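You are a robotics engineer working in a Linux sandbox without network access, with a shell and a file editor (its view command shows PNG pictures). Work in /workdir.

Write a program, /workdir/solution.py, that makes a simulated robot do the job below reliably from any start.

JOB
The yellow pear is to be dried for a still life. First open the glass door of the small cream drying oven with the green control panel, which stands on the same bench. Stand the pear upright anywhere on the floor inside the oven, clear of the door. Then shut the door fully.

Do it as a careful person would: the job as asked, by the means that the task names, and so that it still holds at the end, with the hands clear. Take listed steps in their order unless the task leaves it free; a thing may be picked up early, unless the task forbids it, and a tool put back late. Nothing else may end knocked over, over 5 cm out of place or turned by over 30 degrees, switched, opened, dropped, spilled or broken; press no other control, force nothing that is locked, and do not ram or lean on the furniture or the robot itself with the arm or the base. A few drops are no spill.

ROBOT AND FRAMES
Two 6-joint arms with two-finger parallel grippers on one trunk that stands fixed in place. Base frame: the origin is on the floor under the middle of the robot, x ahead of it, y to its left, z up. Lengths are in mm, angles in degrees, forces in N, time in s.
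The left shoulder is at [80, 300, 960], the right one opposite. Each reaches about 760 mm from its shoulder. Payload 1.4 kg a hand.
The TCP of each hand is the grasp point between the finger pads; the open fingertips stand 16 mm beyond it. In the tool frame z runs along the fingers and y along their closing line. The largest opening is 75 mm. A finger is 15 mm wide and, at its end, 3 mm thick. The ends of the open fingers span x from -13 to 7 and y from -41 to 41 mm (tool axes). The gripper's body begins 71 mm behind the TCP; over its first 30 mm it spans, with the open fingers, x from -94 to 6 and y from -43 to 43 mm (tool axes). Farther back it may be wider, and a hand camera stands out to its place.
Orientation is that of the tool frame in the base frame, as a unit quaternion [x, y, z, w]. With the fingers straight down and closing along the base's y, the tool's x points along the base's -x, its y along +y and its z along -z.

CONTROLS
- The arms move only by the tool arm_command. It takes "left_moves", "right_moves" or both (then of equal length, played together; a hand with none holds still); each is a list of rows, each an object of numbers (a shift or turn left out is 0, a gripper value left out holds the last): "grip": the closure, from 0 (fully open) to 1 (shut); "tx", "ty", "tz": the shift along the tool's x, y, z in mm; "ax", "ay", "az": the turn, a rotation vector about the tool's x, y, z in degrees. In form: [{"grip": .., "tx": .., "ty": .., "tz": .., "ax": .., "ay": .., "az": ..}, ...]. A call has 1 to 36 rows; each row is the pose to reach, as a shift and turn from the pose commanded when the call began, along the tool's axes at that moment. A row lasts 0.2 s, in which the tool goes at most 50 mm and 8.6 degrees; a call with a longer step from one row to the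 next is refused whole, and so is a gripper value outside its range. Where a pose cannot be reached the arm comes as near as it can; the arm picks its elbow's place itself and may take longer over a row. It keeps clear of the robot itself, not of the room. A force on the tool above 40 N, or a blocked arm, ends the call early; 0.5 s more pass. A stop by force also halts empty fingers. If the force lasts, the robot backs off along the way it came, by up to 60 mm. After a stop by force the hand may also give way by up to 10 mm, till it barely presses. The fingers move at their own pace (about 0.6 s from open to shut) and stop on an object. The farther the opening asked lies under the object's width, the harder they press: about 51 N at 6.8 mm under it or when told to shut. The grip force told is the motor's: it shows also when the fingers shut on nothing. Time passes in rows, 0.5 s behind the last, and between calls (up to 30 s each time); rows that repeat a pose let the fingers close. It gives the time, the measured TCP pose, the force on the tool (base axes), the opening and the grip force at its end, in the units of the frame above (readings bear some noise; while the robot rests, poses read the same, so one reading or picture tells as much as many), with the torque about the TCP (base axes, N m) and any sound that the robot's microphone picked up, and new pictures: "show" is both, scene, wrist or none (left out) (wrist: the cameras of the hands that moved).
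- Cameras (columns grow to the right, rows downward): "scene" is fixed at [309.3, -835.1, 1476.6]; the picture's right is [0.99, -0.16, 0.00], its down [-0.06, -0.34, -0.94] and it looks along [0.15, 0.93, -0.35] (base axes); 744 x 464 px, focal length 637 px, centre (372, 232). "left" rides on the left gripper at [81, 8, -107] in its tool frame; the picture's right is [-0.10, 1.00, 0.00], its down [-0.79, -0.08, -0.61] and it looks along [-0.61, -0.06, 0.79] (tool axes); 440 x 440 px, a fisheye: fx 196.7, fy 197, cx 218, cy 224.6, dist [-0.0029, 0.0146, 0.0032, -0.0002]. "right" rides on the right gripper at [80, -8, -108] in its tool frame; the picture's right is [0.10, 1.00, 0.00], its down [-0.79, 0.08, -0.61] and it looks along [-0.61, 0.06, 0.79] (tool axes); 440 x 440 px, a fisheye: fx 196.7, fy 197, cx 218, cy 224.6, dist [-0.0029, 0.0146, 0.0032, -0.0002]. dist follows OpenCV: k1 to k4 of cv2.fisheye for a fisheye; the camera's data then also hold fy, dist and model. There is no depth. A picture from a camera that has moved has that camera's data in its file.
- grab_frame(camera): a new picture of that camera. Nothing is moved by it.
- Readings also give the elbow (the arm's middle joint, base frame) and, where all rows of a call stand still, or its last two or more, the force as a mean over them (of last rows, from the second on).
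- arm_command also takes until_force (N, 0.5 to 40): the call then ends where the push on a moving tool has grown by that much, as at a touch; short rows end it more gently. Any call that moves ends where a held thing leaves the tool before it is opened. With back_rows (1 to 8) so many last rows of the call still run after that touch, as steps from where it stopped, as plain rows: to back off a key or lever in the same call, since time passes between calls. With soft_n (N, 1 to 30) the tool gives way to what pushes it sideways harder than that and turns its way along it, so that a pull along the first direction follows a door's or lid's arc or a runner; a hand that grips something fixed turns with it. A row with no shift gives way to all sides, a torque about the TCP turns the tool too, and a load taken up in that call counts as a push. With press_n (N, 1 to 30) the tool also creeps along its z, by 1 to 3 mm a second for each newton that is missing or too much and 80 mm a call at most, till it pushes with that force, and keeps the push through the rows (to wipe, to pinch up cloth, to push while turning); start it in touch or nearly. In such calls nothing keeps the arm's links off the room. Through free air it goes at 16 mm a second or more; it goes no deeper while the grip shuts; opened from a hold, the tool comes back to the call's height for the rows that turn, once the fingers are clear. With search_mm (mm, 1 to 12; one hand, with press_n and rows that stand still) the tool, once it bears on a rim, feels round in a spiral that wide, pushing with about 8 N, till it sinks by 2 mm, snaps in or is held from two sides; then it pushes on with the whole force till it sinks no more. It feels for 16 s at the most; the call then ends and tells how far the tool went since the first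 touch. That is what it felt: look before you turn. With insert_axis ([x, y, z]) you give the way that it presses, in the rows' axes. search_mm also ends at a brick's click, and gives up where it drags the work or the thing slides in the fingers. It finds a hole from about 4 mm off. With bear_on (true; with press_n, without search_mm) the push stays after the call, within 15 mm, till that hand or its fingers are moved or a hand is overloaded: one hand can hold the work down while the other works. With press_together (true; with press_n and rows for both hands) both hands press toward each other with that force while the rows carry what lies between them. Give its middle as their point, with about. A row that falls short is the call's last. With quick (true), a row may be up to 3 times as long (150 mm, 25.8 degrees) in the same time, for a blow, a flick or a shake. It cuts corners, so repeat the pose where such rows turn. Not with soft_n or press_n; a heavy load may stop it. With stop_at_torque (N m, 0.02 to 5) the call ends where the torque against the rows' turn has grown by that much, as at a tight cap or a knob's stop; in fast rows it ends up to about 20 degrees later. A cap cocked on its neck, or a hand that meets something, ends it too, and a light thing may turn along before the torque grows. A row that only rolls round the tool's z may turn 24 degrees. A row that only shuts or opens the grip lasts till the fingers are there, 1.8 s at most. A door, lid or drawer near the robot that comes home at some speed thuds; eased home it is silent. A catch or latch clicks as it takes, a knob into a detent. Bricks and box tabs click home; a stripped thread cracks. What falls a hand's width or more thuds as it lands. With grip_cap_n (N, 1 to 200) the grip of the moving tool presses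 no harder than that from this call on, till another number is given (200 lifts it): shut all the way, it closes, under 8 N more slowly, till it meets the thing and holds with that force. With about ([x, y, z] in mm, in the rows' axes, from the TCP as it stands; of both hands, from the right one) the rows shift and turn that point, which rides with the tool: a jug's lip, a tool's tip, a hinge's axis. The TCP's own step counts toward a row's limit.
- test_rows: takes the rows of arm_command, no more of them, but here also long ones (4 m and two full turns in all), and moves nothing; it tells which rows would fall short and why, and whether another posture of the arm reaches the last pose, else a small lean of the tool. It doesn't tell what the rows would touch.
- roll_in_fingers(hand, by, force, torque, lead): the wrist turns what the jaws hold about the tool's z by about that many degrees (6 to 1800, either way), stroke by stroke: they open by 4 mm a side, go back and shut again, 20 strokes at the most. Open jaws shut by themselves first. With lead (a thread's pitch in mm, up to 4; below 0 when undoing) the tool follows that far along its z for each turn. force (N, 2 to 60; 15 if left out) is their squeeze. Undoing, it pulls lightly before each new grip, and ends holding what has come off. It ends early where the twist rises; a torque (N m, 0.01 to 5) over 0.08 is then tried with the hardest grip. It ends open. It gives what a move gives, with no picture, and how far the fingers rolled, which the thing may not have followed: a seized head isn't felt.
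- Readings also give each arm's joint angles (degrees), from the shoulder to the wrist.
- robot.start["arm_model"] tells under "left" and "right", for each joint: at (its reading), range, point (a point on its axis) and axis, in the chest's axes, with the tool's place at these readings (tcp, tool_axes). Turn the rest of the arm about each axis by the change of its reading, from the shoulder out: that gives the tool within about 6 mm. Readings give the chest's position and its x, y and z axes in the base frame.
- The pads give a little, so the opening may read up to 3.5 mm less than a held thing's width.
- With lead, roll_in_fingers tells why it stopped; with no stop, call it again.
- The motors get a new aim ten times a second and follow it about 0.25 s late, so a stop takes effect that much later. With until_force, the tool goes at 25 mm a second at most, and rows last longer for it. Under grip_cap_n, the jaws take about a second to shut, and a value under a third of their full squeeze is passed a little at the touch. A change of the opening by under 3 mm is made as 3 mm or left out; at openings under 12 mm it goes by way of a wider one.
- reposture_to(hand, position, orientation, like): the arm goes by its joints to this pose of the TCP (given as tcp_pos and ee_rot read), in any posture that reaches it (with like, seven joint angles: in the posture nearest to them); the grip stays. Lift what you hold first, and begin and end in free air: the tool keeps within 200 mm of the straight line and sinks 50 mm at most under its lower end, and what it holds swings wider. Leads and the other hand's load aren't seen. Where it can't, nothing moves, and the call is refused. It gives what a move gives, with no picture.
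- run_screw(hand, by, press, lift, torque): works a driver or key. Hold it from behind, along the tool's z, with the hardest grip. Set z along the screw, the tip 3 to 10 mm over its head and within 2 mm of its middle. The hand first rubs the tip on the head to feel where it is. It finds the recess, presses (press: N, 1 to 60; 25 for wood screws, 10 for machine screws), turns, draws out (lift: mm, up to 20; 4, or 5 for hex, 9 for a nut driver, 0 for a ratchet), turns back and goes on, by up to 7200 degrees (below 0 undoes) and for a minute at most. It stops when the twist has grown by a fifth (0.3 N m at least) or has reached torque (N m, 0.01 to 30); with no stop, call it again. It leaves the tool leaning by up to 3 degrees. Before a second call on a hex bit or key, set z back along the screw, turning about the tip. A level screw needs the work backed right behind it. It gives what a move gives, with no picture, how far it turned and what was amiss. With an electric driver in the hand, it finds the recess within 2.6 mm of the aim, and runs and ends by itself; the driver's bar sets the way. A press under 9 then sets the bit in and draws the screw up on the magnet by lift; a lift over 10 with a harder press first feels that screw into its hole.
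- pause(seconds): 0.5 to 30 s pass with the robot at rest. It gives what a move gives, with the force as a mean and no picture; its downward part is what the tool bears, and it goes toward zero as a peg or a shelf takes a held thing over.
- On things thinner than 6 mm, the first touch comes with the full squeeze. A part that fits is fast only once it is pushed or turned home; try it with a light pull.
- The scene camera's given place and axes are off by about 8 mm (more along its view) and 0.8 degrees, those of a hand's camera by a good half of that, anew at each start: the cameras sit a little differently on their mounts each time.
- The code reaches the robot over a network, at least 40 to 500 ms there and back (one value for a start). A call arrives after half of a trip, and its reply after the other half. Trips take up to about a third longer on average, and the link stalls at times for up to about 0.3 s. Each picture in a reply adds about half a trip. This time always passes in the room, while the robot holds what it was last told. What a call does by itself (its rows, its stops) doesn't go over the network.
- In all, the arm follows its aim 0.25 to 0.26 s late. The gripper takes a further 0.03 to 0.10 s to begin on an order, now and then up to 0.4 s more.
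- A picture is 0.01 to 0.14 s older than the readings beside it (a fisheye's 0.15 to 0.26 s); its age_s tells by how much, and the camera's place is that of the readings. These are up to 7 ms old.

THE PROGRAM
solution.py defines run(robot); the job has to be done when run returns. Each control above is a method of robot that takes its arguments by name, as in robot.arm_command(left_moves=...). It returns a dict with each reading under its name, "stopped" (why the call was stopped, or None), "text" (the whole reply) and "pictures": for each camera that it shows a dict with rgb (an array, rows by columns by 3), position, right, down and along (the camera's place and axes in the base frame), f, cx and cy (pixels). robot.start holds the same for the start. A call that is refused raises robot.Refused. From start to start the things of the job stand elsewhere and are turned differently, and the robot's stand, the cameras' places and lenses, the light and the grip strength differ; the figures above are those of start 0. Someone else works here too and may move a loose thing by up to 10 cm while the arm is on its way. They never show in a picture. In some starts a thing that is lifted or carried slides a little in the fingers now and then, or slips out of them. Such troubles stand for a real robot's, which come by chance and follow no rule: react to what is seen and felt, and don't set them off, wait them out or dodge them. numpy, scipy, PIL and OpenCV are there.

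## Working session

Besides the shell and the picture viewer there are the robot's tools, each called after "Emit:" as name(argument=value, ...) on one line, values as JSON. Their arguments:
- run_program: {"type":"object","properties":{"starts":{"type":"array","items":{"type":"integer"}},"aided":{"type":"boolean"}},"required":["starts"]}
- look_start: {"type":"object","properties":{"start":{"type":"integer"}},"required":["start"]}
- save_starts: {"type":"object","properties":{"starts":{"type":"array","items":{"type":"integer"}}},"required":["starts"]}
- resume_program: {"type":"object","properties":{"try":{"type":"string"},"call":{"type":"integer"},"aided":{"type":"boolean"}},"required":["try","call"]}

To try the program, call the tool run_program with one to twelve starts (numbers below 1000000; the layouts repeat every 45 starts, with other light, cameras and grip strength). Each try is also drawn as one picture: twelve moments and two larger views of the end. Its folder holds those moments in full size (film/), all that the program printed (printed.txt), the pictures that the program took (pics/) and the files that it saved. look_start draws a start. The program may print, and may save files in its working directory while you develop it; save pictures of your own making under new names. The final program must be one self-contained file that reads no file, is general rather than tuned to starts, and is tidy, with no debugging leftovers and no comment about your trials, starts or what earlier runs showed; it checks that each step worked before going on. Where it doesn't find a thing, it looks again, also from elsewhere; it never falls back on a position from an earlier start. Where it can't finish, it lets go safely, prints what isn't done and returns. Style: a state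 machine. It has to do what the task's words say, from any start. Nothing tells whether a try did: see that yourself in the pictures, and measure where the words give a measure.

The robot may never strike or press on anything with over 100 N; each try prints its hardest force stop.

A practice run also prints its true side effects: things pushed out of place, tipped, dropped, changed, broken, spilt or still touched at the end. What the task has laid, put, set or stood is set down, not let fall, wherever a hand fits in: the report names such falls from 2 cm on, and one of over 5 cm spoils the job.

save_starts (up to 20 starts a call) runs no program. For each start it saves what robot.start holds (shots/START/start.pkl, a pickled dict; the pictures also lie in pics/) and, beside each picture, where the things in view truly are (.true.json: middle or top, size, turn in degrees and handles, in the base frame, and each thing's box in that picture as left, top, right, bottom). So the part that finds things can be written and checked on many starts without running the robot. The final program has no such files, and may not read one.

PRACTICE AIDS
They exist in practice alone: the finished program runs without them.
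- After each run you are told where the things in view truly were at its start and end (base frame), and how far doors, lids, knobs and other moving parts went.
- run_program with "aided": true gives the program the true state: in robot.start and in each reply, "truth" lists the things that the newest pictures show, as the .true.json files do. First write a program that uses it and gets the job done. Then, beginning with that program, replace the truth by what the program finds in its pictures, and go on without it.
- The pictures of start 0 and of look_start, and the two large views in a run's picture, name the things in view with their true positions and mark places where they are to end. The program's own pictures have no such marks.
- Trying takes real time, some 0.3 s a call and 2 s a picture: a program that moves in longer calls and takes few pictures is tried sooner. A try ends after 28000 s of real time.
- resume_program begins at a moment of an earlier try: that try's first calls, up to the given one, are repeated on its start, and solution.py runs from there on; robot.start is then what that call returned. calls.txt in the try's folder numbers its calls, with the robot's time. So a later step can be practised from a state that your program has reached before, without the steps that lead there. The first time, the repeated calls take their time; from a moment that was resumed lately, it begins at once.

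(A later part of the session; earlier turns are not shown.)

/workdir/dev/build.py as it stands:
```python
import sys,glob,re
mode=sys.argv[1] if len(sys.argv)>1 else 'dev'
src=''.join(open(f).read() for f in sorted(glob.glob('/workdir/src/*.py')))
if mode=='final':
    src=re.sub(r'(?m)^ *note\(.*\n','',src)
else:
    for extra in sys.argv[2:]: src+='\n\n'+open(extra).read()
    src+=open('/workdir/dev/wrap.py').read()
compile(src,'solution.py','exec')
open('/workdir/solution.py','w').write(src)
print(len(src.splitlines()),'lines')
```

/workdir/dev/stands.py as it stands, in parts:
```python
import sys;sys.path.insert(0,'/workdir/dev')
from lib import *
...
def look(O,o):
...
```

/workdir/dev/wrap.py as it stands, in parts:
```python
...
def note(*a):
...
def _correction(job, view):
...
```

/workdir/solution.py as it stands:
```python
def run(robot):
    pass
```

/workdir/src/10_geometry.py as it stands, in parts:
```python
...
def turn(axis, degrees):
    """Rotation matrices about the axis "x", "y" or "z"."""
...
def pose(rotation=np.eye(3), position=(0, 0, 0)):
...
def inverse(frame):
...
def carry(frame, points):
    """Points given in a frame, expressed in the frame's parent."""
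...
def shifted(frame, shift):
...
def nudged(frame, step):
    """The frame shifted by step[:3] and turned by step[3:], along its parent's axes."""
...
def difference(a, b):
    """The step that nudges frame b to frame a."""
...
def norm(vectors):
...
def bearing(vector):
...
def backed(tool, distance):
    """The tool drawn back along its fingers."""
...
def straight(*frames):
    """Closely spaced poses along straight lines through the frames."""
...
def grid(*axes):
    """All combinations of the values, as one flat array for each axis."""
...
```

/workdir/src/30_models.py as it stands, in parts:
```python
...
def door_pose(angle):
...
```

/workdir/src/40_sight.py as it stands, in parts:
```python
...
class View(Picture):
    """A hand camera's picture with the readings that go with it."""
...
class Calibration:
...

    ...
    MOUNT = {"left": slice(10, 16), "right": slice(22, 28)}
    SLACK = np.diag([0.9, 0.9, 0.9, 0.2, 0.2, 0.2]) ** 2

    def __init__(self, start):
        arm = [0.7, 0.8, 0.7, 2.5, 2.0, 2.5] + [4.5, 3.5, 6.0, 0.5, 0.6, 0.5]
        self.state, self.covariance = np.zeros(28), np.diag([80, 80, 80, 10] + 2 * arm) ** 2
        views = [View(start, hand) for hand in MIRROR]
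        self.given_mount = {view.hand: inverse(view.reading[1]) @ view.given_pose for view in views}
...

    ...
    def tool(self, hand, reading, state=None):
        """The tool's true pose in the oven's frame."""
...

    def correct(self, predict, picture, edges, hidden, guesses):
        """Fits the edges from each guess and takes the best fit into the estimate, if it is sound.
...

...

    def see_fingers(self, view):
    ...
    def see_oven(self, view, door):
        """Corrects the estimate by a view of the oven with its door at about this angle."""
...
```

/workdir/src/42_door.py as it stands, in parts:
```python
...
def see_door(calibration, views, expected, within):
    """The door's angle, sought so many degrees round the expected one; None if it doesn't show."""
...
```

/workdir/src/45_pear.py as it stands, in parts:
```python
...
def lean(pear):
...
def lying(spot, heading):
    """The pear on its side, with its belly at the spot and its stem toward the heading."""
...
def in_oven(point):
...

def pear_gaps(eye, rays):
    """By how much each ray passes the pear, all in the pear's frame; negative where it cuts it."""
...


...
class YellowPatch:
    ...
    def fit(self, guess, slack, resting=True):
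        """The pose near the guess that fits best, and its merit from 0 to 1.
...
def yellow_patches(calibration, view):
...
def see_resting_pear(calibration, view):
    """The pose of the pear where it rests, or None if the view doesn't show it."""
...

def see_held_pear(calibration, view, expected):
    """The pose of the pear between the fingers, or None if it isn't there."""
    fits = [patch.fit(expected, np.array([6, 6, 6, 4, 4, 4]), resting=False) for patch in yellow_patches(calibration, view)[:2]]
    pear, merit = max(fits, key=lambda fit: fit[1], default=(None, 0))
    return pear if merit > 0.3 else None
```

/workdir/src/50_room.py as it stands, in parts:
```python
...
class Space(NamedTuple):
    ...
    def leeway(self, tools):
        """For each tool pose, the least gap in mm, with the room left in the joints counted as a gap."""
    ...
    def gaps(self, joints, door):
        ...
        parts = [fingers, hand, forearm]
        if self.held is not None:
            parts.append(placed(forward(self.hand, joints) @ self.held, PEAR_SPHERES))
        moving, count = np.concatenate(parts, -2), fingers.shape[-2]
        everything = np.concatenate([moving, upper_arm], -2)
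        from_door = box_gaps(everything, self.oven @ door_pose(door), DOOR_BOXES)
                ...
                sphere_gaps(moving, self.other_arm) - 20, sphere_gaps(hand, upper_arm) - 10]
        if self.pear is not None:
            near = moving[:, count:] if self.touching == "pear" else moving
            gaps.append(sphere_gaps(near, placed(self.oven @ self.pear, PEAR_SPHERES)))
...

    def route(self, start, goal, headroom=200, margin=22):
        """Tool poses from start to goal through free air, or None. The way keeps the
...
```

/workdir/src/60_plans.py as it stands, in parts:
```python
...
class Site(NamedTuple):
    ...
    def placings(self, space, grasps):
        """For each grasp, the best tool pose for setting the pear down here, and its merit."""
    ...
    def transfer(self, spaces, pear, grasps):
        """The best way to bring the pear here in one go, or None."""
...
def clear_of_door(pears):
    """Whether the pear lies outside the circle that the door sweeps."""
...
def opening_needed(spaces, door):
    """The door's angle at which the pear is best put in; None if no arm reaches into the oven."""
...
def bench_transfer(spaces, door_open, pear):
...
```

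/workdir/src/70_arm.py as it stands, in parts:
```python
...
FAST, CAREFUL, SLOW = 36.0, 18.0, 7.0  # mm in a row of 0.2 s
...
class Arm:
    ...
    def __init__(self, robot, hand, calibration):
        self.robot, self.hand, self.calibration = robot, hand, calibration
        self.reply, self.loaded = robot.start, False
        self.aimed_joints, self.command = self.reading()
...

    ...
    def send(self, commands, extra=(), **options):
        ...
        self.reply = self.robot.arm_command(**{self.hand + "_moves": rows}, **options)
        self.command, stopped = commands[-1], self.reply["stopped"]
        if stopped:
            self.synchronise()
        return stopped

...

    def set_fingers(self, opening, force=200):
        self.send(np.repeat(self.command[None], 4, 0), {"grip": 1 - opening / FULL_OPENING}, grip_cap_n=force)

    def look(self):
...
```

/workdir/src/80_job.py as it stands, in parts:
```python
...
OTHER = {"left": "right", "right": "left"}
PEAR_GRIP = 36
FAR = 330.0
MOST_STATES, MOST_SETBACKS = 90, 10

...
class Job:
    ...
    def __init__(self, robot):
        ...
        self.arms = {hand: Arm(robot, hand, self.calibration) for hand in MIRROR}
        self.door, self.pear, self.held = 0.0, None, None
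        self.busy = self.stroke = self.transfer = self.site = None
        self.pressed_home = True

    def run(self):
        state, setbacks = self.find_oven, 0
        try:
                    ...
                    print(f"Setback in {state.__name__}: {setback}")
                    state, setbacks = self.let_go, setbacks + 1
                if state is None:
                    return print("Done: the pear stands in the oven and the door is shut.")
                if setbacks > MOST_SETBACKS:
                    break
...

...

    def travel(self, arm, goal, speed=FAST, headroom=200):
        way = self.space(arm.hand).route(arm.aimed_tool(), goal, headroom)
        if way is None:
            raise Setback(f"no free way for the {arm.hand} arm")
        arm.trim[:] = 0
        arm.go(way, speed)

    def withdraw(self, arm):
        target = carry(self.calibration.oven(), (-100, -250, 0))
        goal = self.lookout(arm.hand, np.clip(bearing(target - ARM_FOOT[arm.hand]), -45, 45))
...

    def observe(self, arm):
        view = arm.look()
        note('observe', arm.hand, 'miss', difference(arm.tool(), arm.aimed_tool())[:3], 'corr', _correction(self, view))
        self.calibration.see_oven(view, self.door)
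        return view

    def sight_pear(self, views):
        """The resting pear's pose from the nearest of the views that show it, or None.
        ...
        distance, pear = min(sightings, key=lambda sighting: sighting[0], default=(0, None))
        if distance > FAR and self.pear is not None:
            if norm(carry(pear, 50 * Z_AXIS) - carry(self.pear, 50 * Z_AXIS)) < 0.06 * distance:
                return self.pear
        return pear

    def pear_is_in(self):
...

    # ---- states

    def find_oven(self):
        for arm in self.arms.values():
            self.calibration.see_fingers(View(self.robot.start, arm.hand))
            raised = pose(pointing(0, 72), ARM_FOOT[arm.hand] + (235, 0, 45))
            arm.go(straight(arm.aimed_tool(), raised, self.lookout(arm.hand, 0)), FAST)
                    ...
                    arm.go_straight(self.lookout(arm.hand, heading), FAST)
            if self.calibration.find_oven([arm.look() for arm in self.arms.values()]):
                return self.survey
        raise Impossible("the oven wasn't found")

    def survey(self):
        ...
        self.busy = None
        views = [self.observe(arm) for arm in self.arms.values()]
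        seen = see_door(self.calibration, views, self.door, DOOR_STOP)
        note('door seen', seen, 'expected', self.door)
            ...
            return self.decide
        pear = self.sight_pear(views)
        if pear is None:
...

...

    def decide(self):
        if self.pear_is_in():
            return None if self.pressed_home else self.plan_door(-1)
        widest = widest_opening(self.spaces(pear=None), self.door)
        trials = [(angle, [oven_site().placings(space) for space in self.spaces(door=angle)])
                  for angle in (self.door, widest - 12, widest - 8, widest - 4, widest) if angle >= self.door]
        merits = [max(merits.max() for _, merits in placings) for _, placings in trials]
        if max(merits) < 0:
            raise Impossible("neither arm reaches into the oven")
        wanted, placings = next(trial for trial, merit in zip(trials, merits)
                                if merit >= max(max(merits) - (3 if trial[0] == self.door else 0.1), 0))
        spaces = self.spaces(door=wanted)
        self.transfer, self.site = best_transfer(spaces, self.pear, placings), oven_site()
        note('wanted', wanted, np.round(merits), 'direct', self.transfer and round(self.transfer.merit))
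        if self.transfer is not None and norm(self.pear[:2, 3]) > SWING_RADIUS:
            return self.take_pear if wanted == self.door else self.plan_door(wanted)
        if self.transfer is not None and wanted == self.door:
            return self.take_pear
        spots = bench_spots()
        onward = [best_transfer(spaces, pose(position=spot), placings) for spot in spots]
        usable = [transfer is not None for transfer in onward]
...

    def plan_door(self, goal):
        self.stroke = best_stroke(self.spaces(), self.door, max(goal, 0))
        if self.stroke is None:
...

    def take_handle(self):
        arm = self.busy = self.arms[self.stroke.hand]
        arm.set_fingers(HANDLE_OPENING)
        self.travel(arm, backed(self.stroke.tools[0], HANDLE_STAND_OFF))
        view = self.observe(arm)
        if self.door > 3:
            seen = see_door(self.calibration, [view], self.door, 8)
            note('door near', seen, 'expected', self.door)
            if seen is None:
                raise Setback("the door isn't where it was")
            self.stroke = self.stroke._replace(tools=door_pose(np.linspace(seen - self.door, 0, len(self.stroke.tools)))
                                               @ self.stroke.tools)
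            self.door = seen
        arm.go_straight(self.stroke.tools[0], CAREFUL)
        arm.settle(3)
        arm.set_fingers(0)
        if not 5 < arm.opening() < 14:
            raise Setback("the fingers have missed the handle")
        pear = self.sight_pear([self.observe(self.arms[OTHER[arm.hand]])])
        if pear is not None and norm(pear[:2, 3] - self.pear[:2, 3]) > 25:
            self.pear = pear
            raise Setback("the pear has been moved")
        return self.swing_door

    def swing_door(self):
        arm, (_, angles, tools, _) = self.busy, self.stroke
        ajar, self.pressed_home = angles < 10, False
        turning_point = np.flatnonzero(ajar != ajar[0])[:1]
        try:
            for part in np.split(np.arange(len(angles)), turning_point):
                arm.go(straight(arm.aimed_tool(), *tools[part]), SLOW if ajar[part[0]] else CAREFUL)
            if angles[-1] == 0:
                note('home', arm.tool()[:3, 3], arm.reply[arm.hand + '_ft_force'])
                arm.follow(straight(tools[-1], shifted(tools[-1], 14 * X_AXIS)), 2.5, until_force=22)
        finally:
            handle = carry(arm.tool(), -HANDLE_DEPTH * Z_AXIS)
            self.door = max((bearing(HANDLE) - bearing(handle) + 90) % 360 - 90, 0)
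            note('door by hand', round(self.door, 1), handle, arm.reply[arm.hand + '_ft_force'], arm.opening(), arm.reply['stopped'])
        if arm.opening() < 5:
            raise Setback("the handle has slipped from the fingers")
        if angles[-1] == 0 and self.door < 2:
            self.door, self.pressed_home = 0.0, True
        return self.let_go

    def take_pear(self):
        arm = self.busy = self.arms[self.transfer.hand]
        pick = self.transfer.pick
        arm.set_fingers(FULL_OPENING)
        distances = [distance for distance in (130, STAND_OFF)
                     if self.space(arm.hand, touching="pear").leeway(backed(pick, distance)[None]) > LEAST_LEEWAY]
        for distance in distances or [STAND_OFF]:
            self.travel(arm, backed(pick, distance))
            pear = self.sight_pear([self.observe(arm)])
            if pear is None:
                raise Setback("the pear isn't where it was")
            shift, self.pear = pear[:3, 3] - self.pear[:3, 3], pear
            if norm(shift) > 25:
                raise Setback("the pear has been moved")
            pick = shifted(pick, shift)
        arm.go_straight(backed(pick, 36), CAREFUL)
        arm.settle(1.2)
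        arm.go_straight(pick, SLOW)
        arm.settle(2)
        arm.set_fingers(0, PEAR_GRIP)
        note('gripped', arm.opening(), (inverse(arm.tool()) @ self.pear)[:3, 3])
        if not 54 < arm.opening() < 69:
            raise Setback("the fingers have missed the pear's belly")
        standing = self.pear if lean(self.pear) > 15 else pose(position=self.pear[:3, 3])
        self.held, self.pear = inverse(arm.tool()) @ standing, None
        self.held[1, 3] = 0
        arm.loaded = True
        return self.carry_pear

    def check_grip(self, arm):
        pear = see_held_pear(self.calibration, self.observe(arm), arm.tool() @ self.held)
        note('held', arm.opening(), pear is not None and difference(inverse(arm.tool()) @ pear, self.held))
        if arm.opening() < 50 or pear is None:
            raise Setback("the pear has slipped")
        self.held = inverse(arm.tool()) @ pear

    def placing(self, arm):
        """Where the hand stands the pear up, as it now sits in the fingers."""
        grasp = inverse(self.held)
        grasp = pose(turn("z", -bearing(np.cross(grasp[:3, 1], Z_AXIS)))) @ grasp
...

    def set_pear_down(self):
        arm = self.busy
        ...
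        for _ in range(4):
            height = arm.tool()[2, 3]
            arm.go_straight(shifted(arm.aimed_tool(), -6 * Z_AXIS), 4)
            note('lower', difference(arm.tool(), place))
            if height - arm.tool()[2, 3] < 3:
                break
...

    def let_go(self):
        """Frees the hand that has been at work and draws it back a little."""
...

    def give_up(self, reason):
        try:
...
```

```bash
cd /workdir && python - <<'E'
s=open('src/80_job.py').read()
def rep(a,b,cnt=1):
    global s
    assert s.count(a)>=1,a
    s=s.replace(a,b,cnt)
def between(a,b,new):
    global s
    i=s.index(a);j=s.index(b,i);s=s[:i]+new+s[j:]
rep('PEAR_GRIP = 36\nFAR = 330.0\n','PEAR_GRIP = 18  # N: enough to carry the pear, and gentle on it\nBENCH_LIFT, OVEN_LIFT = 26.0, 18.0\nFAR = 330.0\n')
rep('''        self.busy = self.stroke = self.transfer = self.site = None
        self.pressed_home = True
''','''        self.busy = self.stroke = self.transfer = self.site = None
        self.oven_found, self.pressed_home, self.views = False, True, {}
        for hand in MIRROR:
            self.calibration.see_fingers(View(robot.start, hand))
''')
rep('state, setbacks = self.let_go, setbacks + 1','state, setbacks = self.recover, setbacks + 1')
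between('    def travel(self','    def withdraw','''    def travel(self, arm, goal, speed=FAST, headroom=200):
        for margin in (22, 12, 6):
            way = self.space(arm.hand).route(arm.aimed_tool(), goal, headroom, margin)
            if way is not None:
                arm.trim[:] = 0
                return arm.go(way, speed if margin > 20 else min(speed, CAREFUL))
        raise Setback(f"no free way for the {arm.hand} arm")

''')
between('    def observe(self','    def sight_pear','''    def observe(self, arm):
        view = self.views[arm.hand] = arm.look()
        note('observe', arm.hand, 'miss', difference(arm.tool(), arm.aimed_tool())[:3], 'corr', _correction(self, view))
        view.shows_oven = self.calibration.see_oven(view, self.door) > 0
        return view

''')
rep('''        if distance > FAR and self.pear is not None:
            if norm(carry(pear, 50 * Z_AXIS) - carry(self.pear, 50 * Z_AXIS)) < 0.06 * distance:
                return self.pear
        return pear
''','''        if distance > FAR and self.pear is not None and displacement(pear, self.pear) < 0.06 * distance:
            return self.pear
        return pear
''')
rep('''            self.calibration.see_fingers(View(self.robot.start, arm.hand))
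''','')
rep('''            if self.calibration.find_oven([arm.look() for arm in self.arms.values()]):
                return''','''            self.oven_found = self.calibration.find_oven([arm.look() for arm in self.arms.values()])
            if self.oven_found:
                return''')
between('    def decide(self','    def plan_door','''    def decide(self):
        if self.pear_is_in():
            return None if self.pressed_home else self.plan_door(0)
        wanted = opening_needed(self.spaces(pear=None), self.door)
        if wanted is None:
            raise Impossible("neither arm reaches into the oven")
        self.transfer = OVEN_SITE.transfer(self.spaces(door=wanted), self.pear, LEVEL_GRASPS)
        note('wanted', wanted, 'direct', self.transfer is not None)
        if self.transfer and wanted == self.door:
            return self.take_pear
        if self.transfer and clear_of_door(self.pear):
            return self.plan_door(wanted)
        self.transfer = bench_transfer(self.spaces(), wanted, self.pear)
        if self.transfer:
            return self.take_pear
        if self.door > 0 and clear_of_door(self.pear) and bench_transfer(self.spaces(door=0), wanted, self.pear):
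            return self.plan_door(0)
        raise Impossible("no hand can take the pear where it is")

''')
rep('self.door, max(goal, 0))','self.door, goal)')
between('    def take_handle(self','    def swing_door','''    def take_handle(self):
        arm = self.busy = self.arms[self.stroke.hand]
        arm.set_fingers(HANDLE_OPENING)
        for distance in HANDLE_STAND_OFF + np.array([0, 40, 20]):
            self.travel(arm, backed(self.stroke.tools[0], distance))
            view = self.observe(arm)
            if self.door > 3:
                seen = see_door(self.calibration, [view], self.door, 8)
            else:
                seen = self.door if view.shows_oven else None
            note('door near', seen, 'expected', self.door)
            if seen is not None:
                break
        else:
            self.calibration.doubt()
            raise Setback("the door doesn't show where it was")
        tools = door_pose(np.linspace(seen - self.door, 0, len(self.stroke.tools))) @ self.stroke.tools
        self.stroke, self.door = self.stroke._replace(tools=tools), seen
        arm.go_straight(tools[0], CAREFUL)
        arm.settle(3)
        arm.set_fingers(0)
        if not 5 < arm.opening() < 14:
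            raise Setback("the fingers have missed the handle")
        if not self.pear_is_in():
            watching = self.arms[OTHER[arm.hand]]
            then, now = (see_resting_pear(self.calibration, view)
                         for view in (self.views[watching.hand], self.observe(watching)))
            if then is not None and now is not None and displacement(then, now) > 30 and not clear_of_door(now):
                raise Setback("the pear has been moved into the door's way")
        return self.swing_door

''')
between('    def swing_door(self','    def take_pear','''    def swing_door(self):
        arm, (_, angles, tools, _) = self.busy, self.stroke
        ajar, self.pressed_home, arm.heard = angles < 10, False, ""
        turning_point = np.flatnonzero(ajar != ajar[0])[:1]
        try:
            for part in np.split(np.arange(len(angles)), turning_point):
                arm.go(straight(arm.aimed_tool(), *tools[part]), SLOW if ajar[part[0]] else CAREFUL)
            for depth, force in ((14, 22), (26, 34)) if angles[-1] == 0 else ():
                arm.follow(straight(arm.aimed_tool(), shifted(tools[-1], depth * X_AXIS)), 2.5, until_force=force)
                note('home', arm.tool()[:3, 3], arm.reply[arm.hand + '_ft_force'], arm.heard)
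                if "click" in arm.heard:
                    break
        finally:
            handle = carry(arm.tool(), -HANDLE_DEPTH * Z_AXIS)
            self.door = max((bearing(HANDLE) - bearing(handle) + 90) % 360 - 90, 0)
            note('door by hand', round(self.door, 1), handle, arm.reply[arm.hand + '_ft_force'], arm.opening(), arm.reply['stopped'])
        if arm.opening() < 5:
            raise Setback("the handle has slipped from the fingers")
        if angles[-1] == 0 and self.door < 2:
            self.door, self.pressed_home = 0.0, True
        return self.let_go

''')
between('    def take_pear(self','    def check_grip','''    def take_pear(self):
        hand, pick, self.site = self.transfer
        arm = self.busy = self.arms[hand]
        arm.set_fingers(FULL_OPENING)
        distances = [distance for distance in (130, STAND_OFF)
                     if self.space(hand, touching="pear").leeway(backed(pick, distance)[None]) > LEAST_LEEWAY]
        for distance in distances or [STAND_OFF]:
            self.travel(arm, backed(pick, distance))
            expected, pear = self.pear, self.sight_pear([self.observe(arm)])
            if pear is None:
                raise Setback("the pear isn't where it was")
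            self.pear, pick = pear, pear @ inverse(expected) @ pick
            if displacement(pear, expected) > 25 or self.space(hand, pear=None).leeway(pick[None]) < 2:
                raise Setback("the pear is elsewhere than it was seen before")
        arm.go_straight(backed(pick, 36), CAREFUL)
        arm.settle(1.2)
        arm.go_straight(pick, SLOW)
        arm.settle(2)
        arm.set_fingers(0, PEAR_GRIP)
        note('gripped', arm.opening(), arm.reply[hand + '_gripper_force'], (inverse(arm.tool()) @ self.pear)[:3, 3], lean(self.pear))
        if not 54 < arm.opening() < 70:
            raise Setback("the fingers have missed the pear's belly")
        self.held, self.pear, arm.loaded = inverse(arm.tool()) @ self.pear, None, True
        self.held[1, 3] = 0
        return self.carry_pear

''')
between('    def check_grip(self','    def set_pear_down','''    def check_grip(self, arm, opening):
        """Sees how the pear sits in the fingers now."""
        pear = see_held_pear(self.calibration, self.observe(arm), arm.tool() @ self.held)
        note('held', arm.opening(), pear is not None and difference(inverse(arm.tool()) @ pear, self.held))
        if arm.opening() < LEAST_HOLD or pear is None and abs(arm.opening() - opening) > 2:
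            raise Setback("the pear has slipped")
        if pear is not None:
            self.held = inverse(arm.tool()) @ pear

    def placing(self, arm):
        """Where the hand sets the pear down, as it now sits in the fingers."""
        self.check_grip(arm)
        grasp = inverse(self.held)
        grasp = pose(turn("z", -bearing(np.cross(grasp[:3, 1], Z_AXIS)))) @ grasp
        tilts = np.array([0, -3, 3, -6, 6, -10, 10])
        tools, merits = self.site.placings(self.space(arm.hand), pose(turn("y", tilts)) @ grasp)
        if merits.max() < 0:
            raise Setback("the pear sits askew in the fingers")
        best = np.where(merits < 0, -np.inf, merits - 0.7 * abs(tilts)).argmax()
        note('placing', tools[best, :3, 3], tilts[best], merits.round())
        return tools[best]

    def carry_pear(self):
        arm = self.busy
        pear = arm.tool() @ self.held
        arm.go_straight(shifted(arm.aimed_tool(), max(BENCH_LIFT - height(pear), 0) * Z_AXIS), SLOW)
        place = self.placing(arm)
        if self.site is OVEN_SITE:
            before = shifted(place, 20 * Z_AXIS - (place[0, 3] + 50) * place[:3, 2] * [1, 1, 0] / place[0, 2])
            self.travel(arm, before, CAREFUL, headroom=0)
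            self.travel(arm, shifted(self.placing(arm), OVEN_LIFT * Z_AXIS), CAREFUL, headroom=0)
        else:
            self.travel(arm, shifted(place, BENCH_LIFT * Z_AXIS), CAREFUL, headroom=20)
        return self.set_pear_down

''')
open('src/80_job.py','w').write(s)
E
sed -n '/def set_pear_down/,$p' src/80_job.py | head -5
```

```text
    def set_pear_down(self):
        arm = self.busy
        self.check_grip(arm)
        place = self.placing(arm)
        arm.go_straight(shifted(place, 12 * Z_AXIS), SLOW)
```

```bash
cd /workdir && python - <<'E'
s=open('src/80_job.py').read()
def rep(a,b,cnt=1):
    global s
    assert s.count(a)>=1,a
    s=s.replace(a,b,cnt)
def between(a,b,new):
    global s
    i=s.index(a);j=s.index(b,i);s=s[:i]+new+s[j:]
rep('''        view = self.views[arm.hand] = arm.look()''','''        view = arm.look()''')
rep('''        view.shows_oven = self.calibration.see_oven(view, self.door) > 0
''','''        self.calibration.see_oven(view, self.door)
''')
rep('''        views = [self.observe(arm) for arm in self.arms.values()]
        seen = see_door(self.calibration, views,''','''        self.views = {hand: self.observe(arm) for hand, arm in self.arms.items()}
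        seen = see_door(self.calibration, self.views.values(),''')
rep('pear = self.sight_pear(views)','pear = self.sight_pear(self.views.values())')
rep('''            view = self.observe(arm)
            if self.door > 3:
                seen = see_door(self.calibration, [view], self.door, 8)
            else:
                seen = self.door if view.shows_oven else None
''','''            view = arm.look()
            note('observe', arm.hand, 'corr', _correction(self, view))
            seen = self.door if self.calibration.see_oven(view, self.door) else None
            if self.door > 3:
                seen = see_door(self.calibration, [view], self.door, 8)
''')
rep('FAR = 330.0\n','LEAST_HOLD = 20.0  # the fingers stand at least so far apart on any part of the pear\nFAR = 330.0\n')
rep('self.door, self.pear, self.held = 0.0, None, None','self.door, self.pear, self.held, self.held_width = 0.0, None, None, 0.0')
rep('''        self.held, self.pear, arm.loaded = inverse(arm.tool()) @ self.pear, None, True
        self.held[1, 3] = 0
''','''        self.held, self.held_width = inverse(arm.tool()) @ self.pear, arm.opening()
        self.held[1, 3], self.pear, arm.loaded = 0, None, True
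''')
between('    def check_grip(self','    def placing','''    def check_grip(self, arm):
        """Sees how the pear sits in the fingers now."""
        pear = see_held_pear(self.calibration, self.observe(arm), arm.tool() @ self.held)
        note('held', arm.opening(), pear is not None and difference(inverse(arm.tool()) @ pear, self.held))
        if not self.holds_pear() or pear is None and abs(arm.opening() - self.held_width) > 2:
            raise Setback("the pear has slipped")
        if pear is not None:
            self.held, self.held_width = inverse(arm.tool()) @ pear, arm.opening()

''')
rep('''    # ---- states
''','''    def holds_pear(self):
        return self.held is not None and self.busy.opening() > LEAST_HOLD

    # ---- states
''')
rep('''        self.check_grip(arm)
        place = self.placing(arm)
        arm.go_straight(shifted(place, 12''','''        place = self.placing(arm)
        arm.go_straight(shifted(place, 12''')
rep('''            height = arm.tool()[2, 3]
''','''            level = arm.tool()[2, 3]
''')
rep('if height - arm.tool()[2, 3] < 3:','if level - arm.tool()[2, 3] < 3:')
between('    def let_go(self','    def give_up','''    def recover(self):
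        """After a setback, a pear that is still in the fingers is first set down on the bench."""
        if not self.oven_found:
            return self.find_oven
        if self.holds_pear() and self.site is not REFUGE:
            self.site = REFUGE
            return self.carry_pear
        return self.let_go

    def let_go(self):
        """Frees the hand that has been at work and draws it back a little."""
        arm = self.busy
        if arm is None:
            return self.survey
        if self.holds_pear():
            drop = height(arm.tool() @ self.held) + 3
            arm.follow(straight(arm.tool(), shifted(arm.tool(), -drop * Z_AXIS)), SLOW, until_force=15)
            self.pear = arm.tool() @ self.held
        self.held, arm.loaded = None, False
        if arm.shut:
            at_handle = norm(arm.tool()[:3, 3] - carry(door_pose(self.door), HANDLE)) < 50
            arm.follow(arm.tool()[None], SLOW)
            arm.set_fingers(HANDLE_OPENING if at_handle else FULL_OPENING)
        back = backed(arm.aimed_tool(), STAND_OFF)
        if self.space(arm.hand).leeway(back[None]) > 0:
            arm.go_straight(back, SLOW * 1.5)
        return self.survey

''')
rep('''                if setbacks > MOST_SETBACKS:''','''                if setbacks > MOST_SETBACKS and not self.holds_pear():''')
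open('src/80_job.py','w').write(s)

s=open('src/70_arm.py').read()
rep('self.reply, self.loaded = robot.start, False','self.reply, self.heard, self.shut, self.loaded = robot.start, "", False, False')
rep('''        self.command, stopped = commands[-1], self.reply["stopped"]
''','''        self.command, stopped = commands[-1], self.reply["stopped"]
        self.heard += self.reply.get("heard") or ""
''')
rep('''    def set_fingers(self, opening, force=200):
''','''    def set_fingers(self, opening, force=200):
        self.shut = opening == 0
''')
open('src/70_arm.py','w').write(s)

s=open('src/40_sight.py').read()
rep('''        arm = [0.7, 0.8, 0.7, 2.5, 2.0, 2.5] + [4.5, 3.5, 6.0, 0.5, 0.6, 0.5]
        self.state, self.covariance = np.zeros(28), np.diag([80, 80, 80, 10] + 2 * arm) ** 2
''','''        self.state, self.covariance = np.zeros(28), self.UNKNOWN
''')
rep('''    SLACK = np.diag''','''    UNKNOWN = np.diag([80, 80, 80, 10] + 2 * [0.7, 0.8, 0.7, 2.5, 2.0, 2.5, 4.5, 3.5, 6.0, 0.5, 0.6, 0.5]) ** 2
    SLACK = np.diag''')
rep('''    def correct(self''','''    def doubt(self):
        """Opens the estimate to large corrections again."""
        self.covariance = self.covariance + 0.1 * self.UNKNOWN

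    def correct(self''')
open('src/40_sight.py','w').write(s)

s=open('src/45_pear.py').read()
rep('''def pear_gaps(''','''def height(pear):
    """How far the pear is above the bench or the oven's floor."""
    return carry(pear, PEAR_RINGS)[..., 2].min() - FLOOR * in_oven(pear[:3, 3])


def displacement(a, b):
    """How far the pear's belly or neck has moved between two poses."""
    return norm(carry(a, PEAR_SPHERES[:3, :3]) - carry(b, PEAR_SPHERES[:3, :3])).max()


def pear_gaps(''')
between('def see_held_pear','    return pear if merit > 0.3','''def see_held_pear(calibration, view, expected):
    """The pose of the pear between the fingers, where it may have slid or turned; None if it isn't there."""
    patches, closing = yellow_patches(calibration, view)[:2], calibration.tool(view.hand, view.reading)[:3, 1]
    pear, merit = None, 0
    for slid, turned in zip(*grid((0, 15, 30), (0, -25, 25))):
        guess = nudged(expected, np.r_[-slid * Z_AXIS, turned * closing])
        for patch in patches if merit < 0.6 else ():
            pear, merit = max((pear, merit), patch.fit(guess, np.array([6, 6, 6, 4, 4, 4]), resting=False),
                              key=lambda fit: fit[1])
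''')
open('src/45_pear.py','w').write(s)

s=open('src/50_room.py').read()
rep('''        if self.pear is not None:
            near''','''        if self.held is not None:
            gaps.append(carry(inverse(self.oven), parts[-1][..., :3])[..., :1, 0] - BENCH_EDGE - 15)  # over the bench
        if self.pear is not None:
            near''')
open('src/50_room.py','w').write(s)
E
cat > dev/chain.py <<'E'
# kinematic dry run of the recovery chain
import sys;sys.path.insert(0,'/workdir/dev')
from stands import *
rng=np.random.default_rng(int(sys.argv[1]));N=int(sys.argv[2]);mode=sys.argv[3]
names=sys.argv[4:] or ['std']
def route(sp,a,b,hr):
    for m in (22,12,6):
        w=sp.route(a,b,hr,m)
        if w is not None: return f'{m}/{len(w)}'
    return 'NOWAY'
for k in range(N):
    name=names[k%len(names)];w=opening_needed(spaces(name),0)
    door=w if rng.random()<.6 else 0
    while True:
        spot=np.r_[rng.uniform(-280,-100),rng.uniform(-470,-200),BELLY]
        hd=rng.uniform(0,360)
        pear=lying(spot,hd) if mode=='lie' else pose(position=spot)
        if door or True: break
    s=f'{name} door{door:.0f} {spot[:2].round()} h{hd:.0f}:';t=time.time()
    for step in range(6):
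        tr=OVEN_SITE.transfer(spaces(name,w),pear,LEVEL_GRASPS)
        if tr and door!=w and clear_of_door(pear): door=w;s+=' open'
        elif not(tr and door==w): tr=bench_transfer(spaces(name,door),w,pear)
        if tr is None:
            if door>0 and clear_of_door(pear) and bench_transfer(spaces(name,0),w,pear): door=0;s+=' shut';continue
            s+=' STUCK';break
        sp=next(q for q in spaces(name,door,pear) if q.hand==tr.hand)
        held=inverse(tr.pick)@pear
        r0=route(sp,inverse(sp.oven)@look(sp.oven,sp.hand),backed(tr.pick,60),200)
        g=inverse(held);g=pose(turn("z", -bearing(np.cross(g[:3, 1], Z_AXIS))))@g
        T,m=tr.site.placings(sp,g[None]);place=T[0]
        c=sp._replace(pear=None,held=held,opening=63);up=shifted(tr.pick,26*Z_AXIS)
        pitch=np.degrees(np.arctan2(-g[2,2],g[0,2]))
        if tr.site is OVEN_SITE:
            before = shifted(place, 20 * Z_AXIS - (place[0, 3] + 50) * place[:3, 2] * [1, 1, 0] / place[0, 2])
            s+=f' | {tr.hand[0]} p{pitch:.0f} oven {r0} {route(c,up,before,0)} {route(c,before,shifted(place,18*Z_AXIS),0)}';break
        pear=place@held
        s+=f' | {tr.hand[0]} p{pitch:.0f} {"stand" if lean(pear)<20 else "lay"} {pear[:2,3].round()} {r0} {route(c,up,shifted(place,26*Z_AXIS),20)}'
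        sp_=pear[:3,3]+np.r_[rng.normal(0,4,2),0]
        pear=pose(position=sp_) if lean(pear)<20 else lying(sp_,bearing(pear[:3,2])+rng.normal(0,5))
    print(s.replace('. ',' ').replace('.]',']'),f'{time.time()-t:.0f}s',flush=True)
E
(OMP_NUM_THREADS=1 python dev/chain.py 1 12 lie std > /tmp/a.txt 2>&1 &  OMP_NUM_THREADS=1 python dev/chain.py 2 12 lie 16 1 20 18 21 > /tmp/b.txt 2>&1; wait); cat /tmp/a.txt /tmp/b.txt
```

```text
std door104 [-109 -431] h342: | r p-67 lay [-203 -385] 22/29 22/45 | l p15 stand [-231 -325] 22/59 22/63 | l p20 oven 22/28 22/26 22/12 9s
std door104 [-144 -325] h119: | l p158 lay [-203 -355] 22/32 22/17 | r p15 stand [-217 -325] 22/67 22/72 | l p20 oven 22/29 22/26 22/12 9s
std door104 [-233 -267] h101: | l p158 lay [-203 -355] 22/26 22/24 | r p15 stand [-217 -325] 22/62 22/69 | l p20 oven 22/28 22/26 22/12 9s
std door104 [-251 -208] h186: | r p120 stand [-217 -325] 22/31 22/64 | l p22 oven 22/29 22/25 22/12 3s
std door0 [-170 -222] h14: | l p-68 lay [-203 -385] 22/27 22/49 | r p15 stand [-217 -325] 22/67 22/67 open | l p20 oven 22/29 22/26 22/12 9s
std door104 [-233 -243] h183: | r p120 stand [-217 -325] 22/29 22/64 | l p20 oven 22/29 22/25 22/12 3s
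std door104 [-132 -286] h283: | r p15 stand [-217 -325] 22/62 22/62 | l p22 oven 22/28 22/24 22/12 2s
std door104 [-265 -239] h310: | r p15 stand [-217 -325] 22/55 22/58 | l p20 oven 22/29 22/26 22/12 2s
std door104 [-279 -296] h259: | r p-180 lay [-203 -355] 22/29 22/52 | r p15 stand [-217 -325] 22/65 22/72 | l p20 oven 22/29 22/24 22/12 9s
std door0 [-253 -340] h322: | l p-68 lay [-203 -385] 22/27 22/26 | r p15 stand [-217 -325] 22/67 22/67 open | l p20 oven 22/29 22/25 22/12 8s
std door0 [-121 -292] h88: | l p150 lay [-203 -355] 22/33 22/28 | r p15 stand [-217 -325] 22/64 22/71 open | l p20 oven 22/29 22/25 22/12 9s
std door104 [-212 -384] h249: | r p-180 lay [-203 -355] 22/25 22/47 | r p15 stand [-217 -325] 22/66 22/72 | l p20 oven 22/28 22/24 22/12 8s
16 door108 [-226 -250] h33: | r p-45 lay [-203 -385] 22/25 22/43 | r p15 stand [-217 -325] 22/57 22/63 | l p20 oven 22/31 22/26 22/12 8s
1 door0 [-179 -429] h156: | r p158 lay [-203 -385] 22/28 22/27 open | r p18 oven 22/73 22/77 12/13 6s
20 door0 [-157 -364] h67: | r p-68 lay [-203 -445] 22/34 22/9 open | l p18 oven 22/58 22/60 12/13 9s
18 door0 [-223 -220] h170: | l p120 stand [-198 -355] 22/24 22/69 open | l p20 oven 22/20 22/23 22/13 3s
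21 door87 [-244 -231] h245: | r p-158 lay [-203 -355] 22/34 22/21 | r p18 oven 22/61 22/64 22/16 6s
16 door108 [-173 -237] h158: | r p15 stand [-217 -325] 22/71 22/77 | l p20 oven 22/31 22/26 22/12 2s
1 door0 [-190 -283] h122: | r p-172 lay [-203 -385] 22/32 22/43 | r p128 stand [-217 -355] 22/26 22/88 open | r p20 oven 22/23 22/24 22/13 6s
20 door81 [-118 -245] h139: | l p158 lay [-203 -385] 22/26 22/35 | l p18 oven 22/73 22/76 12/13 9s
18 door70 [-245 -424] h65: | l p15 stand [-217 -325] 22/51 22/60 | l p20 oven 22/20 22/21 22/13 2s
21 door0 [-262 -348] h176: | r p-150 lay [-203 -355] 22/35 22/52 | r p15 stand [-217 -325] 22/58 22/56 open | r p22 oven 22/18 22/21 22/13 6s
16 door0 [-189 -210] h82: | l p15 stand [-231 -325] 22/65 22/67 open | l p20 oven 22/30 22/27 22/12 2s
1 door96 [-227 -220] h282: | r p-0 stand [-245 -445] 22/48 22/61 | r p20 oven 22/26 22/31 22/13 2s
```

```bash
cd /workdir && python dev/build.py dev
```

```text
1604 lines
```

Emit:
run_program(starts=[1,2,3,17], aided=true)

```text
start 1: the program ran to its end; ended at 304 s after 116 calls; force stops 0; side effects: none; picture: runs/020_start1/film.png
truly, at the start (base frame, mm): drying cabinet door middle [690.0, -286.0, 1050.0], turned to 0.0 degrees (shut 0.0, open 115.0); pear middle [516.0, -441.0, 928.0], turned 155.0 degrees; drying cabinet floor top [830.0, -280.0, 930.0], turned -90.0 degrees; orange polymer plate middle [461.0, 240.0, 881.0], turned -88.0 degrees; yellow polymer plate middle [461.0, 420.0, 881.0], turned -90.0 degrees; bird film negative middle [456.0, -115.0, 880.0], turned -91.0 degrees; cyanotype sheet middle [461.0, 60.0, 880.0], turned -90.0 degrees; cream coaster blank middle [456.0, -610.0, 882.0], turned -90.0 degrees; exposure unit start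 button middle [626.0, 150.0, 975.0], slid to -0.0 (shut 0.0, open 4.0); plate bench far left drawer middle [609.0, 127.0, 760.0], slid to 0.0 (shut 0.0, open 360.0); exposure unit middle [706.0, 300.0, 925.0], turned -90.0 degrees; plate bench left drawer middle [609.0, -558.0, 760.0], slid to 0.0 (shut 0.0, open 360.0); exposure unit lid middle [705.0, 351.0, 995.0], turned to -0.0 degrees (shut 0.0, open 92.0); drying cabinet power switch middle [685.0, -485.0, 980.0], turned to 0.0 degrees (shut 0.0, open 90.0); hare transfer film middle [451.0, -725.0, 880.0], turned -90.0 degrees
truly, at the end (base frame, mm): drying cabinet door middle [690.0, -286.0, 1050.0], turned to 0.0 degrees (shut 0.0, open 115.0); pear middle [769.0, -287.0, 979.0], turned 166.0 degrees; drying cabinet floor top [830.0, -280.0, 930.0], turned -90.0 degrees; cyanotype sheet middle [461.0, 60.0, 880.0], turned -90.0 degrees; orange polymer plate middle [461.0, 240.0, 881.0], turned -88.0 degrees; bird film negative middle [456.0, -115.0, 880.0], turned -91.0 degrees; cream coaster blank middle [456.0, -610.0, 882.0], turned -90.0 degrees; exposure unit start button middle [626.0, 150.0, 975.0], slid to -0.0 (shut 0.0, open 4.0); yellow polymer plate middle [461.0, 420.0, 881.0], turned -90.0 degrees
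truly, parts that move: drying cabinet door turns from 0 (shut) to 115 (open) degrees: 0 at the start, 0 to 85.4 on the way, 0 at the end; exposure unit start button slides from 0 (shut) to 4 (open) mm: -0 at the start, -0 to -0 on the way, -0 at the end; plate bench far left drawer slides from 0 (shut) to 360 (open) mm: 0 at the start, 0 to 0 on the way, 0 at the end; plate bench left drawer slides from 0 (shut) to 360 (open) mm: 0 at the start, 0 to 0 on the way, 0 at the end; exposure unit lid turns from 0 (shut) to 92 (open) degrees: -0 at the start, -0 to -0 on the way, -0 at the end; drying cabinet power switch turns from 0 (shut) to 90 (open) degrees: 0 at the start, 0 to 0 on the way, 0 at the end; heat press die slides from 0 (shut) to 24 (open) mm: 0 at the start, 0 to 0 on the way, 0 at the end; drying cabinet fan turns from 0 (shut) to 360 (open) degrees: -0 at the start, -0 to -0 on the way, -0 at the end
Setback in carry_pear: the right arm was stopped in row 10 (right hand): the held thing left the tool; the commanded pose is now the measured one
Setback in carry_pear: the right arm was stopped in row 6 (right hand): the held thing left the tool; the commanded pose is now the measured one
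Done: the pear stands in the oven and the door is shut.

start 2: the program ran to its end; ended at 221 s after 72 calls; force stops 0; side effects: none; picture: runs/020_start2/film.png
truly, at the start (base frame, mm): drying cabinet door middle [690.0, 114.0, 1050.0], turned to 0.0 degrees (shut 0.0, open 115.0); pear middle [471.0, -45.0, 928.0], turned 171.0 degrees; hare transfer film middle [451.0, -325.0, 880.0], turned -90.0 degrees; bird film negative middle [456.0, 285.0, 880.0], turned -91.0 degrees; cream coaster blank middle [456.0, -210.0, 882.0], turned -90.0 degrees; boat transfer film middle [451.0, -435.0, 880.0], turned -90.0 degrees; cyanotype sheet middle [461.0, 460.0, 880.0], turned -90.0 degrees; white coaster blank middle [478.0, -548.0, 882.0], turned 0.0 degrees; plate bench left drawer middle [609.0, -158.0, 760.0], slid to 0.0 (shut 0.0, open 360.0); orange polymer plate middle [461.0, 640.0, 881.0], turned -88.0 degrees; heat press die middle [656.0, -450.0, 964.0], slid to 0.0 (shut 0.0, open 24.0); heat press power switch middle [576.0, -588.0, 920.0], turned to 0.0 degrees (shut 0.0, open 90.0); screen squeegee middle [458.0, -670.0, 891.0], turned -90.0 degrees; plate bench far left drawer middle [609.0, 527.0, 760.0], slid to 0.0 (shut 0.0, open 360.0); exposure unit start button middle [626.0, 550.0, 975.0], slid to -0.0 (shut 0.0, open 4.0); heat press middle [689.0, -492.0, 990.0], turned -90.0 degrees
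truly, at the end (base frame, mm): drying cabinet door middle [690.0, 114.0, 1050.0], turned to 0.0 degrees (shut 0.0, open 115.0); pear middle [752.0, 134.0, 979.0], turned 171.0 degrees; drying cabinet floor top [830.0, 120.0, 930.0], turned -90.0 degrees; cream coaster blank middle [456.0, -210.0, 882.0], turned -90.0 degrees; hare transfer film middle [451.0, -325.0, 880.0], turned -90.0 degrees; bird film negative middle [456.0, 285.0, 880.0], turned -91.0 degrees; boat transfer film middle [451.0, -435.0, 880.0], turned -90.0 degrees; cyanotype sheet middle [461.0, 460.0, 880.0], turned -90.0 degrees; heat press lever middle [593.0, -450.0, 1194.0], turned to -0.0 degrees (shut 0.0, open 42.0)
truly, parts that move: drying cabinet door turns from 0 (shut) to 115 (open) degrees: 0 at the start, 0 to 104 on the way, 0 at the end; plate bench left drawer slides from 0 (shut) to 360 (open) mm: 0 at the start, 0 to 0 on the way, 0 at the end; heat press die slides from 0 (shut) to 24 (open) mm: 0 at the start, 0 to 0 on the way, 0 at the end; heat press power switch turns from 0 (shut) to 90 (open) degrees: 0 at the start, 0 to 0 on the way, 0 at the end; plate bench far left drawer slides from 0 (shut) to 360 (open) mm: 0 at the start, 0 to 0 on the way, 0 at the end; exposure unit start button slides from 0 (shut) to 4 (open) mm: -0 at the start, -0 to -0 on the way, -0 at the end; drying cabinet power switch turns from 0 (shut) to 90 (open) degrees: 0 at the start, 0 to 0 on the way, 0 at the end; heat press lever turns from 0 (shut) to 42 (open) degrees: -0 at the start, -0 to -0 on the way, -0 at the end
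Done: the pear stands in the oven and the door is shut.

start 3: the program ran to its end; ended at 232 s after 74 calls; force stops 0; side effects: none; picture: runs/020_start3/film.png
truly, at the start (base frame, mm): drying cabinet door middle [690.0, 114.0, 1050.0], turned to 0.0 degrees (shut 0.0, open 115.0); pear middle [433.0, 5.0, 928.0], turned -1.0 degrees; hare transfer film middle [451.0, -325.0, 880.0], turned -90.0 degrees; bird film negative middle [456.0, 285.0, 880.0], turned -91.0 degrees; cream coaster blank middle [456.0, -210.0, 882.0], turned -90.0 degrees; boat transfer film middle [451.0, -435.0, 880.0], turned -90.0 degrees; cyanotype sheet middle [461.0, 460.0, 880.0], turned -90.0 degrees; white coaster blank middle [478.0, -548.0, 882.0], turned 0.0 degrees; plate bench left drawer middle [609.0, -158.0, 760.0], slid to 0.0 (shut 0.0, open 360.0); orange polymer plate middle [461.0, 640.0, 881.0], turned -88.0 degrees; heat press die middle [656.0, -450.0, 964.0], slid to 0.0 (shut 0.0, open 24.0); heat press power switch middle [576.0, -588.0, 920.0], turned to 0.0 degrees (shut 0.0, open 90.0); plate bench far left drawer middle [609.0, 527.0, 760.0], slid to 0.0 (shut 0.0, open 360.0); screen squeegee middle [458.0, -670.0, 891.0], turned -90.0 degrees; exposure unit start button middle [626.0, 550.0, 975.0], slid to -0.0 (shut 0.0, open 4.0); heat press middle [689.0, -492.0, 990.0], turned -90.0 degrees
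truly, at the end (base frame, mm): drying cabinet door middle [690.0, 114.0, 1050.0], turned to 0.0 degrees (shut 0.0, open 115.0); pear middle [752.0, 134.0, 979.0], turned 39.0 degrees; drying cabinet floor top [830.0, 120.0, 930.0], turned -90.0 degrees; cream coaster blank middle [456.0, -210.0, 882.0], turned -90.0 degrees; bird film negative middle [456.0, 285.0, 880.0], turned -91.0 degrees; hare transfer film middle [451.0, -325.0, 880.0], turned -90.0 degrees; boat transfer film middle [451.0, -435.0, 880.0], turned -90.0 degrees; cyanotype sheet middle [461.0, 460.0, 880.0], turned -90.0 degrees; heat press lever middle [593.0, -450.0, 1194.0], turned to -0.0 degrees (shut 0.0, open 42.0)
truly, parts that move: drying cabinet door turns from 0 (shut) to 115 (open) degrees: 0 at the start, 0 to 102.6 on the way, 0 at the end; plate bench left drawer slides from 0 (shut) to 360 (open) mm: 0 at the start, 0 to 0 on the way, 0 at the end; heat press die slides from 0 (shut) to 24 (open) mm: 0 at the start, 0 to 0 on the way, 0 at the end; heat press power switch turns from 0 (shut) to 90 (open) degrees: 0 at the start, 0 to 0 on the way, 0 at the end; plate bench far left drawer slides from 0 (shut) to 360 (open) mm: 0 at the start, 0 to 0 on the way, 0 at the end; exposure unit start button slides from 0 (shut) to 4 (open) mm: -0 at the start, -0 to -0 on the way, -0 at the end; drying cabinet power switch turns from 0 (shut) to 90 (open) degrees: 0 at the start, 0 to 0 on the way, 0 at the end; heat press lever turns from 0 (shut) to 42 (open) degrees: -0 at the start, -0 to -0 on the way, -0 at the end
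Done: the pear stands in the oven and the door is shut.

start 17: the program ran to its end; ended at 291 s after 95 calls; force stops 0; side effects: none; picture: runs/020_start17/film.png
truly, at the start (base frame, mm): drying cabinet door middle [690.0, 64.0, 1050.0], turned to 0.0 degrees (shut 0.0, open 115.0); pear middle [430.0, -63.0, 928.0], turned 178.0 degrees; cream coaster blank middle [456.0, -260.0, 882.0], turned -90.0 degrees; hare transfer film middle [451.0, -375.0, 880.0], turned -90.0 degrees; bird film negative middle [456.0, 235.0, 880.0], turned -91.0 degrees; cyanotype sheet middle [461.0, 410.0, 880.0], turned -90.0 degrees; boat transfer film middle [451.0, -485.0, 880.0], turned -90.0 degrees; orange polymer plate middle [461.0, 590.0, 881.0], turned -88.0 degrees; plate bench left drawer middle [609.0, -208.0, 760.0], slid to 0.0 (shut 0.0, open 360.0); white coaster blank middle [478.0, -598.0, 882.0], turned 0.0 degrees; plate bench far left drawer middle [609.0, 477.0, 760.0], slid to 0.0 (shut 0.0, open 360.0); exposure unit start button middle [626.0, 500.0, 975.0], slid to -0.0 (shut 0.0, open 4.0); heat press die middle [656.0, -500.0, 964.0], slid to 0.0 (shut 0.0, open 24.0); drying cabinet power switch middle [685.0, -135.0, 980.0], turned to 0.0 degrees (shut 0.0, open 90.0); heat press power switch middle [576.0, -638.0, 920.0], turned to 0.0 degrees (shut 0.0, open 90.0); screen squeegee middle [458.0, -720.0, 891.0], turned -90.0 degrees
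truly, at the end (base frame, mm): drying cabinet door middle [690.0, 64.0, 1050.0], turned to 0.0 degrees (shut 0.0, open 115.0); pear middle [750.0, 104.0, 979.0], turned -169.0 degrees; cream coaster blank middle [456.0, -260.0, 882.0], turned -90.0 degrees; bird film negative middle [456.0, 235.0, 880.0], turned -91.0 degrees; hare transfer film middle [451.0, -375.0, 880.0], turned -90.0 degrees; cyanotype sheet middle [461.0, 410.0, 880.0], turned -90.0 degrees; boat transfer film middle [451.0, -485.0, 880.0], turned -90.0 degrees; drying cabinet power switch middle [685.0, -135.0, 980.0], turned to 0.0 degrees (shut 0.0, open 90.0)
truly, parts that move: drying cabinet door turns from 0 (shut) to 115 (open) degrees: 0 at the start, 0 to 107.8 on the way, 0 at the end; plate bench left drawer slides from 0 (shut) to 360 (open) mm: 0 at the start, 0 to 0 on the way, 0 at the end; plate bench far left drawer slides from 0 (shut) to 360 (open) mm: 0 at the start, 0 to 0 on the way, 0 at the end; exposure unit start button slides from 0 (shut) to 4 (open) mm: -0 at the start, -0 to -0 on the way, -0 at the end; heat press die slides from 0 (shut) to 24 (open) mm: 0 at the start, 0 to 0 on the way, 0 at the end; drying cabinet power switch turns from 0 (shut) to 90 (open) degrees: 0 at the start, 0 to 0 on the way, 0 at the end; heat press power switch turns from 0 (shut) to 90 (open) degrees: 0 at the start, 0 to 0 on the way, 0 at the end; heat press lever turns from 0 (shut) to 42 (open) degrees: -0 at the start, -0 to -0 on the way, -0 at the end
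Setback in carry_pear: the left arm was stopped in row 6 (left hand): the held thing left the tool; the commanded pose is now the measured one
Setback in carry_pear: the pear has slipped
Done: the pear stands in the oven and the door is shut.
```

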